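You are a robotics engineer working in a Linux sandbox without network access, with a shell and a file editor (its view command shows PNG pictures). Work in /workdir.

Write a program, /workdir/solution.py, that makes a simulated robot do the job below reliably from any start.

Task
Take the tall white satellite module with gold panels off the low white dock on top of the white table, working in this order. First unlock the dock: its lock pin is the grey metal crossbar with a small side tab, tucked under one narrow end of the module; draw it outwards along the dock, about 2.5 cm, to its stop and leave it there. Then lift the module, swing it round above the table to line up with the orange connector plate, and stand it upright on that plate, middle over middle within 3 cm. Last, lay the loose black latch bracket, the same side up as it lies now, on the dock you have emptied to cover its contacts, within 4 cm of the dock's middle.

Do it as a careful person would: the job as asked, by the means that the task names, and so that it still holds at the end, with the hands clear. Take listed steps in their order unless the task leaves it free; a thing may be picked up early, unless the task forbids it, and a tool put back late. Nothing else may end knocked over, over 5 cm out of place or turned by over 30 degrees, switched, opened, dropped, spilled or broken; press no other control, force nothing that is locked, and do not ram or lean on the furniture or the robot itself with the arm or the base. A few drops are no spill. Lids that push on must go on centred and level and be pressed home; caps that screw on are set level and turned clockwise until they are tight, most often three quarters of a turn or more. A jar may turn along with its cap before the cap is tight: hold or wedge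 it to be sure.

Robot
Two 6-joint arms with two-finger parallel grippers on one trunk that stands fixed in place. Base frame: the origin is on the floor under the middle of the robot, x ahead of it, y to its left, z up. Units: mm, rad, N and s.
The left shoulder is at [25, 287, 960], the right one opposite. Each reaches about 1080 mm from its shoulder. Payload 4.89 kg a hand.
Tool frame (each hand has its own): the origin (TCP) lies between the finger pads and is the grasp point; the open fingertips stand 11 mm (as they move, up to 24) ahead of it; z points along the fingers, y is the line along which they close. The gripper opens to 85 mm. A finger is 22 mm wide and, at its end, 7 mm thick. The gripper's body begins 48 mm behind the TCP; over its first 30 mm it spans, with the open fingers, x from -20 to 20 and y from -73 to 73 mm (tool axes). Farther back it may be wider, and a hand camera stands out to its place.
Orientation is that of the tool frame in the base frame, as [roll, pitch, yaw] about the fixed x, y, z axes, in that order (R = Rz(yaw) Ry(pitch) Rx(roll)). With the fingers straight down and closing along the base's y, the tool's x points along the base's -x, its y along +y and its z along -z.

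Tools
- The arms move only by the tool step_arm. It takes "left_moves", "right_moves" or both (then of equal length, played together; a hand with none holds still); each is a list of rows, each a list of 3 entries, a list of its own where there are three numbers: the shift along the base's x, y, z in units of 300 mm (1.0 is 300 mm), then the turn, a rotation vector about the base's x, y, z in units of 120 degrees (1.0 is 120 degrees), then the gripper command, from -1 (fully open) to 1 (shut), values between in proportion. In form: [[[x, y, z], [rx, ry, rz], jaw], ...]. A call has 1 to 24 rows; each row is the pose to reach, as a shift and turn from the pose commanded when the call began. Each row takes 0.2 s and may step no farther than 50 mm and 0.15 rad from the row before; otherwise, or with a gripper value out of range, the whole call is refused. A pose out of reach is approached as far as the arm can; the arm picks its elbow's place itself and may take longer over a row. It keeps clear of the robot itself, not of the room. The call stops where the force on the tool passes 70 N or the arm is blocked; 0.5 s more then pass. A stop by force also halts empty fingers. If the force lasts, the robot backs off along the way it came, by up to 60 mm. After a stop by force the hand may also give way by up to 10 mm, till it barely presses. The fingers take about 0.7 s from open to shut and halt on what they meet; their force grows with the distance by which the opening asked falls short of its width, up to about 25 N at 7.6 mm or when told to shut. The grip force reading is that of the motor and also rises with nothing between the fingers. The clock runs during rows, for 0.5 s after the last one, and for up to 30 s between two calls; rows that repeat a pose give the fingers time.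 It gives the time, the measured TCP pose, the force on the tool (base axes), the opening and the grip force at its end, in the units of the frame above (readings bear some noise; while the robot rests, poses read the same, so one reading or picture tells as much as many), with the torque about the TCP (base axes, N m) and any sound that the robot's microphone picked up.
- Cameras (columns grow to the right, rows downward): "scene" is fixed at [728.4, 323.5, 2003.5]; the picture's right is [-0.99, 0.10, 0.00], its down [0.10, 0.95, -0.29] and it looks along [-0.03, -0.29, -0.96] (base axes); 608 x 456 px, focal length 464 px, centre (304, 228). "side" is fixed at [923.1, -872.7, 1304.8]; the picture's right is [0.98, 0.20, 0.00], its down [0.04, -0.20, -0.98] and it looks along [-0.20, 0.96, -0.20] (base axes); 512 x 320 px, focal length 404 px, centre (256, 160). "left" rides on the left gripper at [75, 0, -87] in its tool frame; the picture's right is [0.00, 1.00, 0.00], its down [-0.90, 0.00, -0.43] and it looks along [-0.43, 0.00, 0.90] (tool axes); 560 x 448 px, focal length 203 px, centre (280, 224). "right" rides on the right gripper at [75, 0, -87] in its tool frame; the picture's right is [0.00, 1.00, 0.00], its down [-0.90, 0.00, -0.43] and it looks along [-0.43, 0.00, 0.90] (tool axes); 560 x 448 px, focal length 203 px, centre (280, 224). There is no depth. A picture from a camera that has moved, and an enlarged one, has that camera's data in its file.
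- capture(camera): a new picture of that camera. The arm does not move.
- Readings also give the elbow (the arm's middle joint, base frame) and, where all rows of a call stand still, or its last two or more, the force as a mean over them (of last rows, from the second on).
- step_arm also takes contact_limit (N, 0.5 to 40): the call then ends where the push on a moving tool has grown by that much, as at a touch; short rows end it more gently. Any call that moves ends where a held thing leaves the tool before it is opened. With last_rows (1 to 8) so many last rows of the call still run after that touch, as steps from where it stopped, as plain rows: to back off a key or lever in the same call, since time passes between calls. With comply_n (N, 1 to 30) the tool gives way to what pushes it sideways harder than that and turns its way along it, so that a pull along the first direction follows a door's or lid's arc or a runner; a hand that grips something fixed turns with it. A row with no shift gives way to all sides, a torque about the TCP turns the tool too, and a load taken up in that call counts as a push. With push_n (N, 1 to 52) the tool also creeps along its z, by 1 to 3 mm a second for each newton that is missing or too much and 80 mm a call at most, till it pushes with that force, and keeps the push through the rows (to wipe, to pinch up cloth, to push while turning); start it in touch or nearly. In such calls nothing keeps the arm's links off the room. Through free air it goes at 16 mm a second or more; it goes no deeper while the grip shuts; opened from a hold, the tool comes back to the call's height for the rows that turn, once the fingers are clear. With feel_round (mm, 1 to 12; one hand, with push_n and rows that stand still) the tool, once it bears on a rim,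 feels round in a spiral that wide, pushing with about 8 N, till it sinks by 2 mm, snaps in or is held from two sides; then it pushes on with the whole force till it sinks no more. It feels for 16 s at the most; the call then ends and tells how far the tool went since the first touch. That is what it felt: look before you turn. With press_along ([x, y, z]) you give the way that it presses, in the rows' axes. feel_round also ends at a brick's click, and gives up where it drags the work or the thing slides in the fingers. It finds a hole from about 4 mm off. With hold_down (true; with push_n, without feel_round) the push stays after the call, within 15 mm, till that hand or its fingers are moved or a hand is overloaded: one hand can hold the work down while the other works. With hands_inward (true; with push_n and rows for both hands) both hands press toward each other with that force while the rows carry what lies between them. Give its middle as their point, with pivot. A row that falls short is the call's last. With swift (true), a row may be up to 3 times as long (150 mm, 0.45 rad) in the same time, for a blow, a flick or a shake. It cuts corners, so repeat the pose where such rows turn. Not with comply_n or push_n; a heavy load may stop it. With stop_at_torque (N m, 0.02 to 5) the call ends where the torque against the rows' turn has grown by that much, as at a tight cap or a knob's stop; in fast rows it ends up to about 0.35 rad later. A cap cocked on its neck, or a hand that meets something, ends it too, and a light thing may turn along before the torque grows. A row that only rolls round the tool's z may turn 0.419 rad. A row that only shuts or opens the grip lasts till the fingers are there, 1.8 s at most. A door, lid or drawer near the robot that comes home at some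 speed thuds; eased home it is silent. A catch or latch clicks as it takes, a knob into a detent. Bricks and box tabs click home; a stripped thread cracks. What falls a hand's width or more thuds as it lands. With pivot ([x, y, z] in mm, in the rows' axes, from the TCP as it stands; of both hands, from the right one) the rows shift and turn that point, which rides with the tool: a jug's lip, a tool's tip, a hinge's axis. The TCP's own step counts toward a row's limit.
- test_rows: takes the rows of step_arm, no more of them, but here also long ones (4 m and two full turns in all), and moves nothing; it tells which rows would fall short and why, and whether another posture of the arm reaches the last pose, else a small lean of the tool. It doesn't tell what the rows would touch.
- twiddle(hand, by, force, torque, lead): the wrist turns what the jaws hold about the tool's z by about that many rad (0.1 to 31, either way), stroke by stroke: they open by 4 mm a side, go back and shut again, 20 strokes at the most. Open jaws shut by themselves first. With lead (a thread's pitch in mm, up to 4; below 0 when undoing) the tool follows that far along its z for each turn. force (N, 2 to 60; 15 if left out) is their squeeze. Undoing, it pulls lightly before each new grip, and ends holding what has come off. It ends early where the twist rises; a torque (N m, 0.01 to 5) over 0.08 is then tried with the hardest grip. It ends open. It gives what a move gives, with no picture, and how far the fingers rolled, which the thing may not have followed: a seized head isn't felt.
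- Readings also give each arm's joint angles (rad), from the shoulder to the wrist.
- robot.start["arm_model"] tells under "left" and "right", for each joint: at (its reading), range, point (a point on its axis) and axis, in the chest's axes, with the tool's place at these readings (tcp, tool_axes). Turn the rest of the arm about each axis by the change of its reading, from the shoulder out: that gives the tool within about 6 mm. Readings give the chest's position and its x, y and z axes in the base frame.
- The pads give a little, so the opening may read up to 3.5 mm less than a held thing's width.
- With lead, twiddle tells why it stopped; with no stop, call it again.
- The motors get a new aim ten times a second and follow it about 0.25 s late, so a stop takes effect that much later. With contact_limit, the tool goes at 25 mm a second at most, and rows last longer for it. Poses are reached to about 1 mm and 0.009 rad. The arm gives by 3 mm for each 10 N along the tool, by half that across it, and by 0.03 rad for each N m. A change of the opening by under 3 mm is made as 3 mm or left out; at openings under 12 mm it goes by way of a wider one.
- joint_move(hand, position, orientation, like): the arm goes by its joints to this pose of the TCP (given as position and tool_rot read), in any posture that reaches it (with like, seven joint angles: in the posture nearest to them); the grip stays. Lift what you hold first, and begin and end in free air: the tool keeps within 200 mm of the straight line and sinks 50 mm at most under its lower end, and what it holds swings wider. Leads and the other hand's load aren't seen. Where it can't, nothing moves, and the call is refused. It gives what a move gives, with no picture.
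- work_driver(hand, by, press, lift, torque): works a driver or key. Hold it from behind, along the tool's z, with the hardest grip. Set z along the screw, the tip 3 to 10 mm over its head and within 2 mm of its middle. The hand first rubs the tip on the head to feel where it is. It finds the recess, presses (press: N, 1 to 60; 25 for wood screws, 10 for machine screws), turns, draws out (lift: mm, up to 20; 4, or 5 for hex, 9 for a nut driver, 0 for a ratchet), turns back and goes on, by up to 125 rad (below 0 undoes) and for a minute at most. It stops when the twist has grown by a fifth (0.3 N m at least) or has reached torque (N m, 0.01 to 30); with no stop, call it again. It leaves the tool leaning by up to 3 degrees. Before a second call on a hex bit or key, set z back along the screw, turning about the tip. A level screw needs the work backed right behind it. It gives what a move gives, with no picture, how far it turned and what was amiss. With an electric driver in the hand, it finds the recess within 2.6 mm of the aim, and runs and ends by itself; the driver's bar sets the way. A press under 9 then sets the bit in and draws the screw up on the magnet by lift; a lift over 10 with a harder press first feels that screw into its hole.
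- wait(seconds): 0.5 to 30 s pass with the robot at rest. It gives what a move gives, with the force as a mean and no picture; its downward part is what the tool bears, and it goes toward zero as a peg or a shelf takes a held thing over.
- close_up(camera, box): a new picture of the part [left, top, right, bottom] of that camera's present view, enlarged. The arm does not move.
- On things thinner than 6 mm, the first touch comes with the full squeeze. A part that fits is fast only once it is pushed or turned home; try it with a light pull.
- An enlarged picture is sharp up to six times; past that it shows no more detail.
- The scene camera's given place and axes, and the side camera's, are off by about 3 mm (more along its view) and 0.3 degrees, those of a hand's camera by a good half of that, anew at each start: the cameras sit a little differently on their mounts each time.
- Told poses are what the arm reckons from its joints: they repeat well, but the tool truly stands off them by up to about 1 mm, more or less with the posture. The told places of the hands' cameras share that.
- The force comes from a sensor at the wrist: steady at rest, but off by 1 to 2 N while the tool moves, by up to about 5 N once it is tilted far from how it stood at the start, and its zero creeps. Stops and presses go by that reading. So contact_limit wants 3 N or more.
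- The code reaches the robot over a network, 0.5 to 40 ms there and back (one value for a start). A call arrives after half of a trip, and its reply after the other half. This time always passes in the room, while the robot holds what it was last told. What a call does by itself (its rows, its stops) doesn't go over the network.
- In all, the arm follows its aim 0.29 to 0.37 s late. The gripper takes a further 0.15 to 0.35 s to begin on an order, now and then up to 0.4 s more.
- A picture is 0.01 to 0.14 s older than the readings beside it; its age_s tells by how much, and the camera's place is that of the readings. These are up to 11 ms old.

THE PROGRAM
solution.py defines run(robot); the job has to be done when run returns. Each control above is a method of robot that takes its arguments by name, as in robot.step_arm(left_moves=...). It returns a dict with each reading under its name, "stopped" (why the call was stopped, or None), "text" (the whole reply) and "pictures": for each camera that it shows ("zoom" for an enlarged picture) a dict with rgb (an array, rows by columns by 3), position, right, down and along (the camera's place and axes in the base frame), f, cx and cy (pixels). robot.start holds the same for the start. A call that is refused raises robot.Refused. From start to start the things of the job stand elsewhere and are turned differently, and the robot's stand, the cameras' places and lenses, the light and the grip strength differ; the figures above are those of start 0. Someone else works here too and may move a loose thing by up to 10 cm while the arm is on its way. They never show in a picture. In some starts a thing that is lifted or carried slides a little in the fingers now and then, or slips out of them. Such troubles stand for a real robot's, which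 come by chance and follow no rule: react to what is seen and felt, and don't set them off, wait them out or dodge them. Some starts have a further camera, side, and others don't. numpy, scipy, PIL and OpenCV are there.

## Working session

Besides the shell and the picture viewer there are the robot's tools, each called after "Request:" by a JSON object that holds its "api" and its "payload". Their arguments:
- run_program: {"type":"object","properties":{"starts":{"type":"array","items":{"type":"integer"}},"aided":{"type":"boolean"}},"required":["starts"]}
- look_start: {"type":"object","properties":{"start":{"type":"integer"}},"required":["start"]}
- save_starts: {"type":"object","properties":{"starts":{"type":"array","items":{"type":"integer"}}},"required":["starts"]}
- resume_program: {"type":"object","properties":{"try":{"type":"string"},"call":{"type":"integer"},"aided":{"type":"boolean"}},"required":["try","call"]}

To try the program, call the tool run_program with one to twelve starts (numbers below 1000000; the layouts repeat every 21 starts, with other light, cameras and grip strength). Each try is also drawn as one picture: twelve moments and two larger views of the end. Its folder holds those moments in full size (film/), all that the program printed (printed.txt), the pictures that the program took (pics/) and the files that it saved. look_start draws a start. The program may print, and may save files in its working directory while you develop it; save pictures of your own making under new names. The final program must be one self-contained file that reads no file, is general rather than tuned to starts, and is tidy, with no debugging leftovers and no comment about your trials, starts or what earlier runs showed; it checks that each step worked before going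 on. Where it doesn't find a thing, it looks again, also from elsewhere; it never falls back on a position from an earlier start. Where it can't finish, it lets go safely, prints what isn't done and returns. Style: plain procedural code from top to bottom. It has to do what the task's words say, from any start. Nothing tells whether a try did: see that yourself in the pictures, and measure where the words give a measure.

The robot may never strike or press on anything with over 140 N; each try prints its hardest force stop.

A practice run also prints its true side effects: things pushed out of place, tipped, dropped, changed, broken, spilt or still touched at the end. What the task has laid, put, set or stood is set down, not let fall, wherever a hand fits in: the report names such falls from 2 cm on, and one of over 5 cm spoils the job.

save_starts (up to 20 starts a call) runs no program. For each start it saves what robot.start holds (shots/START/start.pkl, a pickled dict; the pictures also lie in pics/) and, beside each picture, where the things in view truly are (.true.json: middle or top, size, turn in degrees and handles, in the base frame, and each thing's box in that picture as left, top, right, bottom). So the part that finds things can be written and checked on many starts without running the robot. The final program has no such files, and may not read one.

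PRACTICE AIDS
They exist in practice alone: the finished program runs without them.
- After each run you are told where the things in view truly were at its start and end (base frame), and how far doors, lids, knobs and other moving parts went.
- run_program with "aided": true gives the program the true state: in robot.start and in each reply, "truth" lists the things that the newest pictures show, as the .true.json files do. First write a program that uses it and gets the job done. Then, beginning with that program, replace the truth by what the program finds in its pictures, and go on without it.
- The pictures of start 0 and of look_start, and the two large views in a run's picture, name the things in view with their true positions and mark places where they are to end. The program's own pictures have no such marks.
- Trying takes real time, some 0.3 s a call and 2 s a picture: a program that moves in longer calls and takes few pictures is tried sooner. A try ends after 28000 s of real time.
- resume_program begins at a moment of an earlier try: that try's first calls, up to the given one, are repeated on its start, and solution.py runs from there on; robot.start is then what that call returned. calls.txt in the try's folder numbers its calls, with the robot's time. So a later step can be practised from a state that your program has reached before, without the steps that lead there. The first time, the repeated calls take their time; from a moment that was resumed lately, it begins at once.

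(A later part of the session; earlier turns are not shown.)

View /workdir/runs/112_start566/film.png

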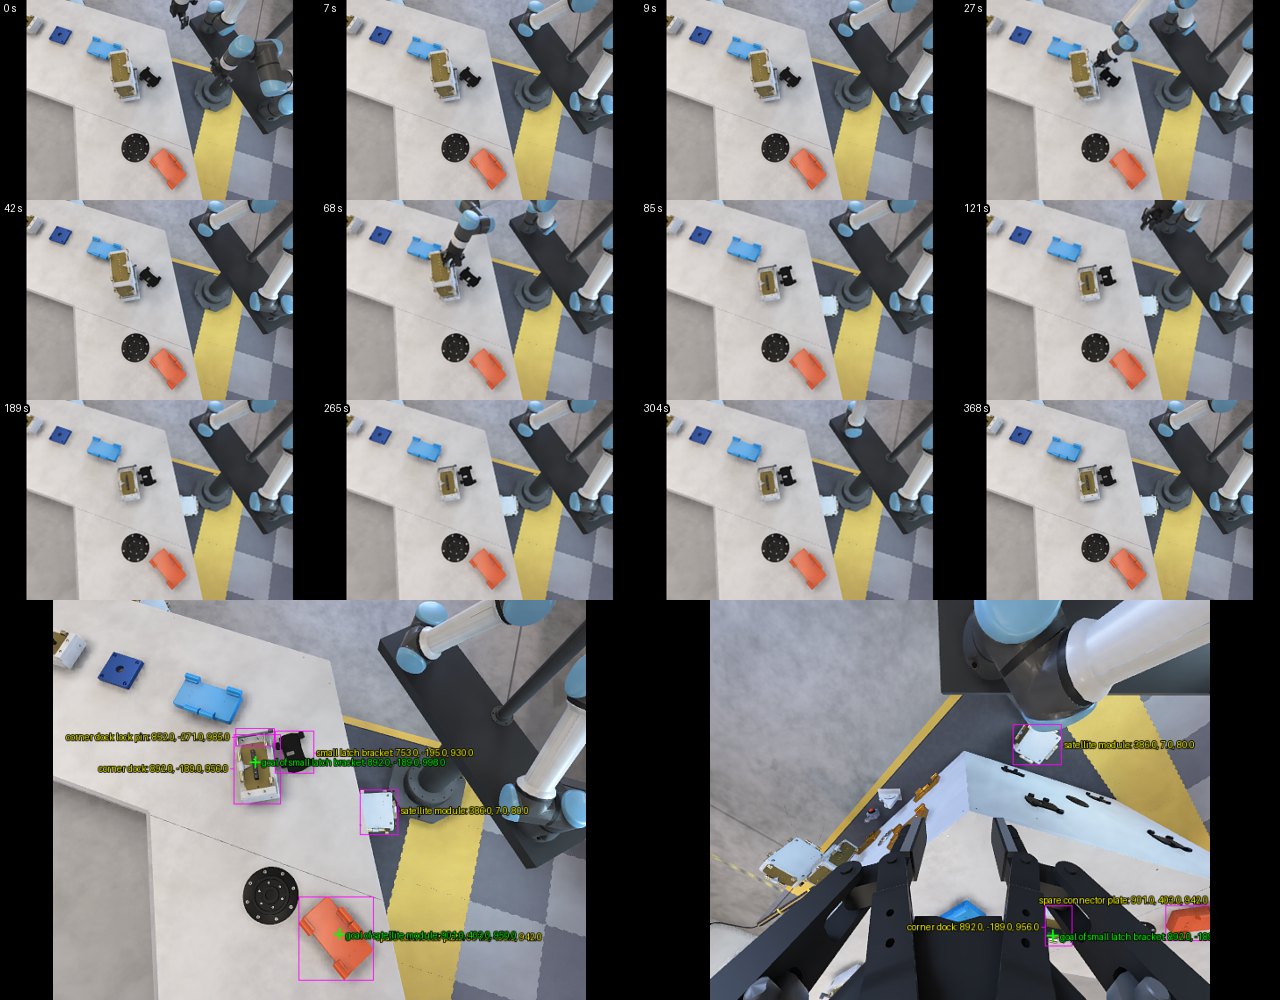

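```bash
cd /workdir; sed -n 28,62p runs/112_start566/calls.txt | paste - - - -; for s in $(seq 564 575); do echo $s captures $(grep -c capture runs/112_start$s/calls.txt) calls $(wc -l < runs/112_start$s/calls.txt) printed: $(cat runs/112_start$s/printed.txt | head -c 100); done; python3 - <<'E'
import numpy as np
R={564:((698,566,-154),(695,575,-154),(820,164),(822,165)),565:((759,542,-158),(757,552,-157),(890,93),(892,94)),567:((860,316,-91),(848,316,-91),(960,-116),(963,-118)),568:((822,673,-79),(812,670,-78),(892,90),(892,94)),569:((789,367,-50),(779,361,-50),(892,-186),(892,-189)),570:((980,186,-72),(967,184,-72),(1032,-188),(1034,-189)),571:((771,276,-32),(764,268,-32),(894,-192),(892,-189)),572:((484,587,-52),(474,581,-52),(815,448),(815,447)),573:((703,100,-30),(700,90,-30),(888,-188),(892,-189)),574:((825,-2,-110),(813,3,-110),(822,-475),(822,-472)),575:((596,414,-68),(585,409,-67),(912,246),(915,247))}
for s,(m,p,b,d) in R.items(): print(s,'module off',round(np.hypot(m[0]-p[0],m[1]-p[1])),'yaw',m[2]-p[2],'bracket off',round(np.hypot(b[0]-d[0],b[1]-d[1])))
E
grep -n "log(" solution.py
```

```text
28 42.1 s step_arm	29 42.1 s capture	30 42.7 s close_up	31 60.6 s step_arm
32 62.0 s step_arm	33 63.6 s step_arm	34 64.9 s step_arm	35 67.9 s step_arm
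36 69.2 s step_arm	37 73.6 s step_arm	38 75.9 s step_arm	39 78.8 s step_arm
40 80.6 s step_arm	41 85.0 s step_arm	42 85.1 s capture	43 85.5 s close_up
44 85.5 s close_up	45 85.5 s close_up	46 87.5 s close_up	47 121.1 s step_arm
48 121.1 s capture	49 121.7 s close_up	50 121.7 s close_up	51 121.7 s close_up
52 124.3 s close_up	53 157.9 s step_arm	54 161.8 s step_arm	55 161.8 s capture
56 162.4 s close_up	57 163.1 s close_up	58 175.6 s step_arm	59 179.1 s step_arm
60 182.3 s step_arm	61 182.3 s close_up	62 189.2 s step_arm	
564 captures 5 calls 78 printed:
565 captures 5 calls 79 printed:
566 captures 13 calls 98 printed: Stopped: the module was not found. Not done: stand the module on the plate; lay the bracket on the d
567 captures 6 calls 107 printed:
568 captures 5 calls 86 printed:
569 captures 6 calls 106 printed:
570 captures 6 calls 106 printed:
571 captures 6 calls 107 printed:
572 captures 6 calls 98 printed:
573 captures 5 calls 81 printed:
574 captures 5 calls 74 printed:
575 captures 5 calls 78 printed:
564 module off 9 yaw 0 bracket off 2
565 module off 10 yaw -1 bracket off 2
567 module off 12 yaw 0 bracket off 4
568 module off 10 yaw -1 bracket off 4
569 module off 12 yaw 0 bracket off 3
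570 module off 13 yaw 0 bracket off 2
571 module off 11 yaw 0 bracket off 4
572 module off 12 yaw 0 bracket off 1
573 module off 10 yaw 0 bracket off 4
574 module off 13 yaw 0 bracket off 3
575 module off 12 yaw -1 bracket off 3
381:        light = 0.25 * np.log(np.maximum(red, np.maximum(green, blue)) + 10)
632:        score -= side * (weight * np.log(streaks + 0.002).mean() + 0.15)
```

View /workdir/runs/112_start572/film.png

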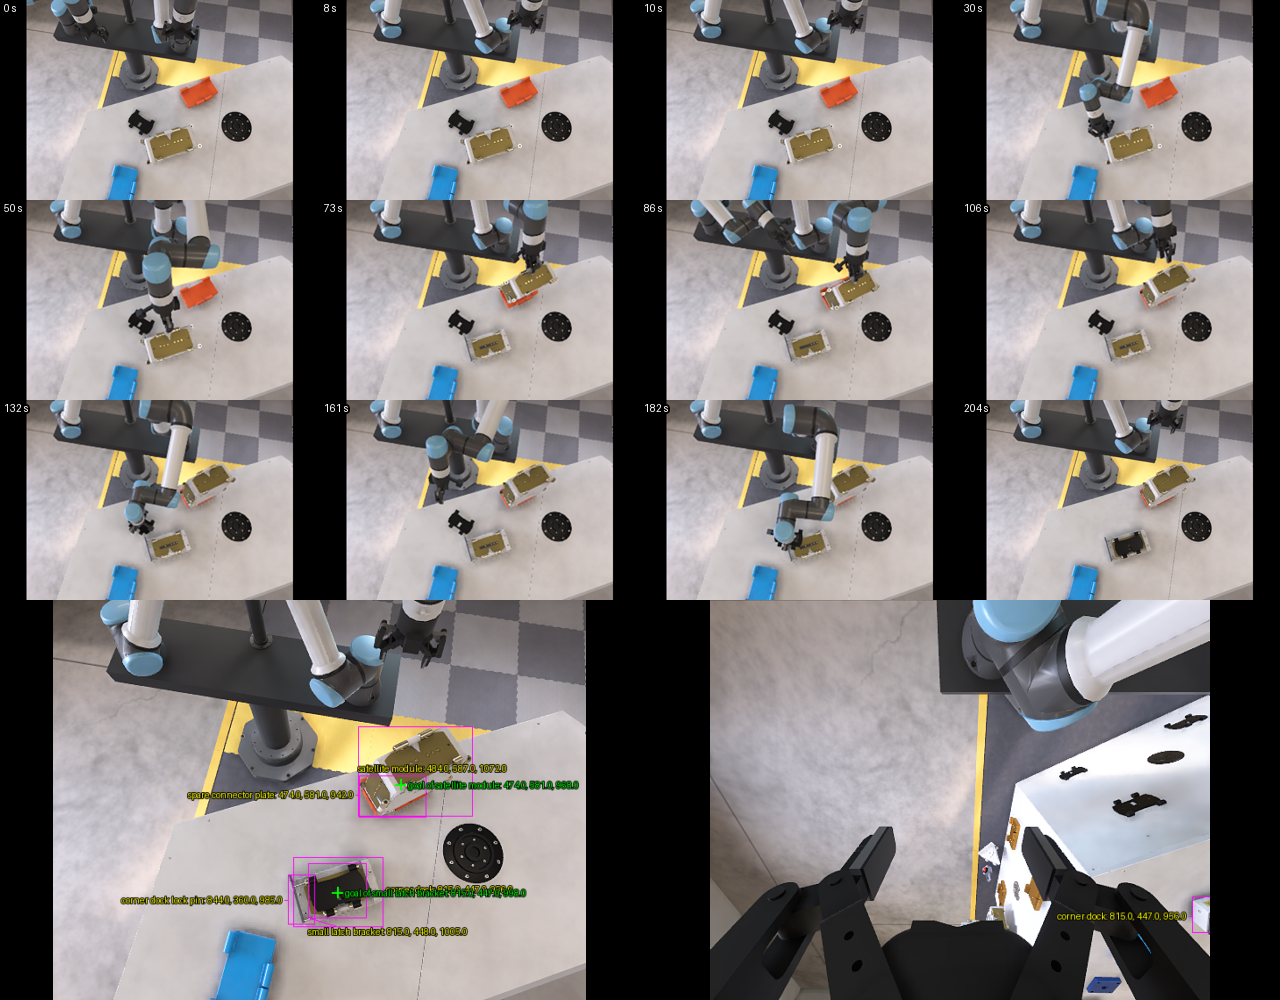

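```bash
cd /workdir; cmp solution.py runs/112_start575/solution.py && echo "same file as tried"; grep -nE "open\(|truth|print\(|pickle|json|start [0-9]|runs?/|trial|TODO|debug|note|label" solution.py; echo; grep -nE "^\s*#|  # " solution.py | cut -c1-150; sed -n 28,100p runs/112_start572/calls.txt | awk '{print $1,$2,substr($4,1,4)}' | paste - - - - - - - -
```

```text
same file as tried
1534:        print(f'Stopped: {trouble}. Not done:', '; '.join(text for _, text in steps))
1541:        print(f'The arms are not parked: {trouble}')

26:# ---------------------------------------------------------------- poses
101:# ---------------------------------------------------------------- the arms
103:ARM_BASE = np.array([60.0, -420.0, 960.0])      # the right arm's; the left arm is its mirror image
108:# Balls that wrap an arm: upper arm, forearm, wrist, then the hand (place in the tool frame, radius).
113:LINKS, FINGERS = 19, 7                          # how many balls wrap the links and the fingers
174:# ---------------------------------------------------------------- keeping clear
181:ARM_GAP = 60.0                                  # the robot does not let its arms come nearer than this,
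182:FLANK_GAP = 28.0                                # nor a gripper's flanks nearer than this to its own arm
232:# ---------------------------------------------------------------- moving
293:# ---------------------------------------------------------------- pictures
370:# ---------------------------------------------------------------- what the things look like
399:# The module is a square box between two white walls. Each of its four faces has a gold panel, a long hinge bar
400:# along one wall and two short barrels along the other. The faces' frames, from its middle: top, ends, foot.
435:# The middle of each side of a wall shows against the dark seam of a hinge, even where glare pales the markers.
440:# ---------------------------------------------------------------- finding things
645:# The heights at which each thing may stand: first where it starts, then where else it may come to rest.
770:# ---------------------------------------------------------------- planning a transfer
772:BAR = np.array([0, -45.5, 240.0])       # the middle of the module's top hinge bar
773:EDGE = np.array([0, 54, 0])             # the edge of its foot that is farthest from under the bar
776:FOOTPRINT = {'module': (-145, 145, -95, 80), 'bracket': (-95, 95, -75, 75)}     # as carried, with a margin
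777:BERTH = {'module': (-116, 116, -85, 72), 'bracket': (-88, 88, -70, 70)}         # as set down and lifted
780:HOVER = 38.0                            # how high over its place the module's carry begins and ends
781:TABLE_TOP = np.array([[-650, 360], [-320, 100]])    # the part near the robot, in the frame of the dock fixed on it
783:FALL_COST = {'module': 0.12, 'bracket': 0.02}   # for each millimetre of the way and unit of hazard
785:# Places as (pose, cost). The module's seats on the plate: in the first, the hinge barrels of the two
786:# mesh. In the others, half a turn round, the module stands on the plate's round barrels. Its foot is just too
787:# narrow to span their crests, so it is set a little askew, with a corner over each.
790:# The bracket's beds on the dock. Lying along the dock it covers the contacts and is borne by them and
791:# by the dock's barrels. The beds off the middle are for an arm that cannot reach farther.
816:    shallow = max(slant - 30, 0) * max(abs(lean) - 30, 0)       # such a finger is stopped short by the hinge
827:    # For an arm that is short of reach: how far the foot slides, and how much of the tilt is left out.
1089:# ---------------------------------------------------------------- close looks
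1143:# ---------------------------------------------------------------- step 1: the lock pin
1145:TAB = np.array([84.0, -69.5, 73.0])     # the lock pin's tab in the dock's frame, while locked
1180:        if at_stop:     # the tab may spring back as the pinch ends, so one finger pushes it home
1191:# ---------------------------------------------------------------- carrying
1193:# The hanging module would swing aside at a touch that the wrist cannot feel, so only the bracket feels its way.
1249:# ---------------------------------------------------------------- step 2: the module
1334:        # Short of reach, the hand swings the foot out, unless the module is already turning in the fingers.
1461:# ---------------------------------------------------------------- step 3: the bracket
1511:# ---------------------------------------------------------------- the job
28 35.6 step	29 35.6 clos	30 39.0 step	31 39.0 capt	32 39.5 clos	33 50.1 step	34 51.6 step	35 53.3 step
36 55.2 step	37 58.5 step	38 59.8 step	39 64.0 step	40 68.7 step	41 73.4 step	42 77.2 step	43 80.8 step
44 80.8 clos	45 82.8 step	46 82.8 clos	47 86.4 step	48 89.5 step	49 89.5 clos	50 93.0 step	51 94.6 step
52 94.6 clos	53 97.1 step	54 99.0 step	55 102.6 step	56 106.1 step	57 109.8 step	58 109.8 clos	59 110.8 step
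60 114.3 step	61 114.4 clos	62 123.8 step	63 128.0 step	64 128.0 clos	65 129.6 step	66 132.1 step	67 134.3 step
68 136.0 step	69 137.7 step	70 139.4 step	71 143.8 step	72 144.8 step	73 144.8 capt	74 145.2 clos	75 145.2 clos
76 145.2 clos	77 147.3 step	78 151.3 step	79 151.3 clos	80 160.7 step	81 163.9 step	82 166.9 step	83 166.9 clos
84 168.6 step	85 171.1 step	86 173.2 step	87 174.9 step	88 181.9 step	89 187.4 step	90 190.1 step	91 191.4 step
92 193.1 step	93 195.2 step	94 195.2 clos	95 196.4 step	96 200.3 step	97 200.3 clos	98 203.8 step	
```

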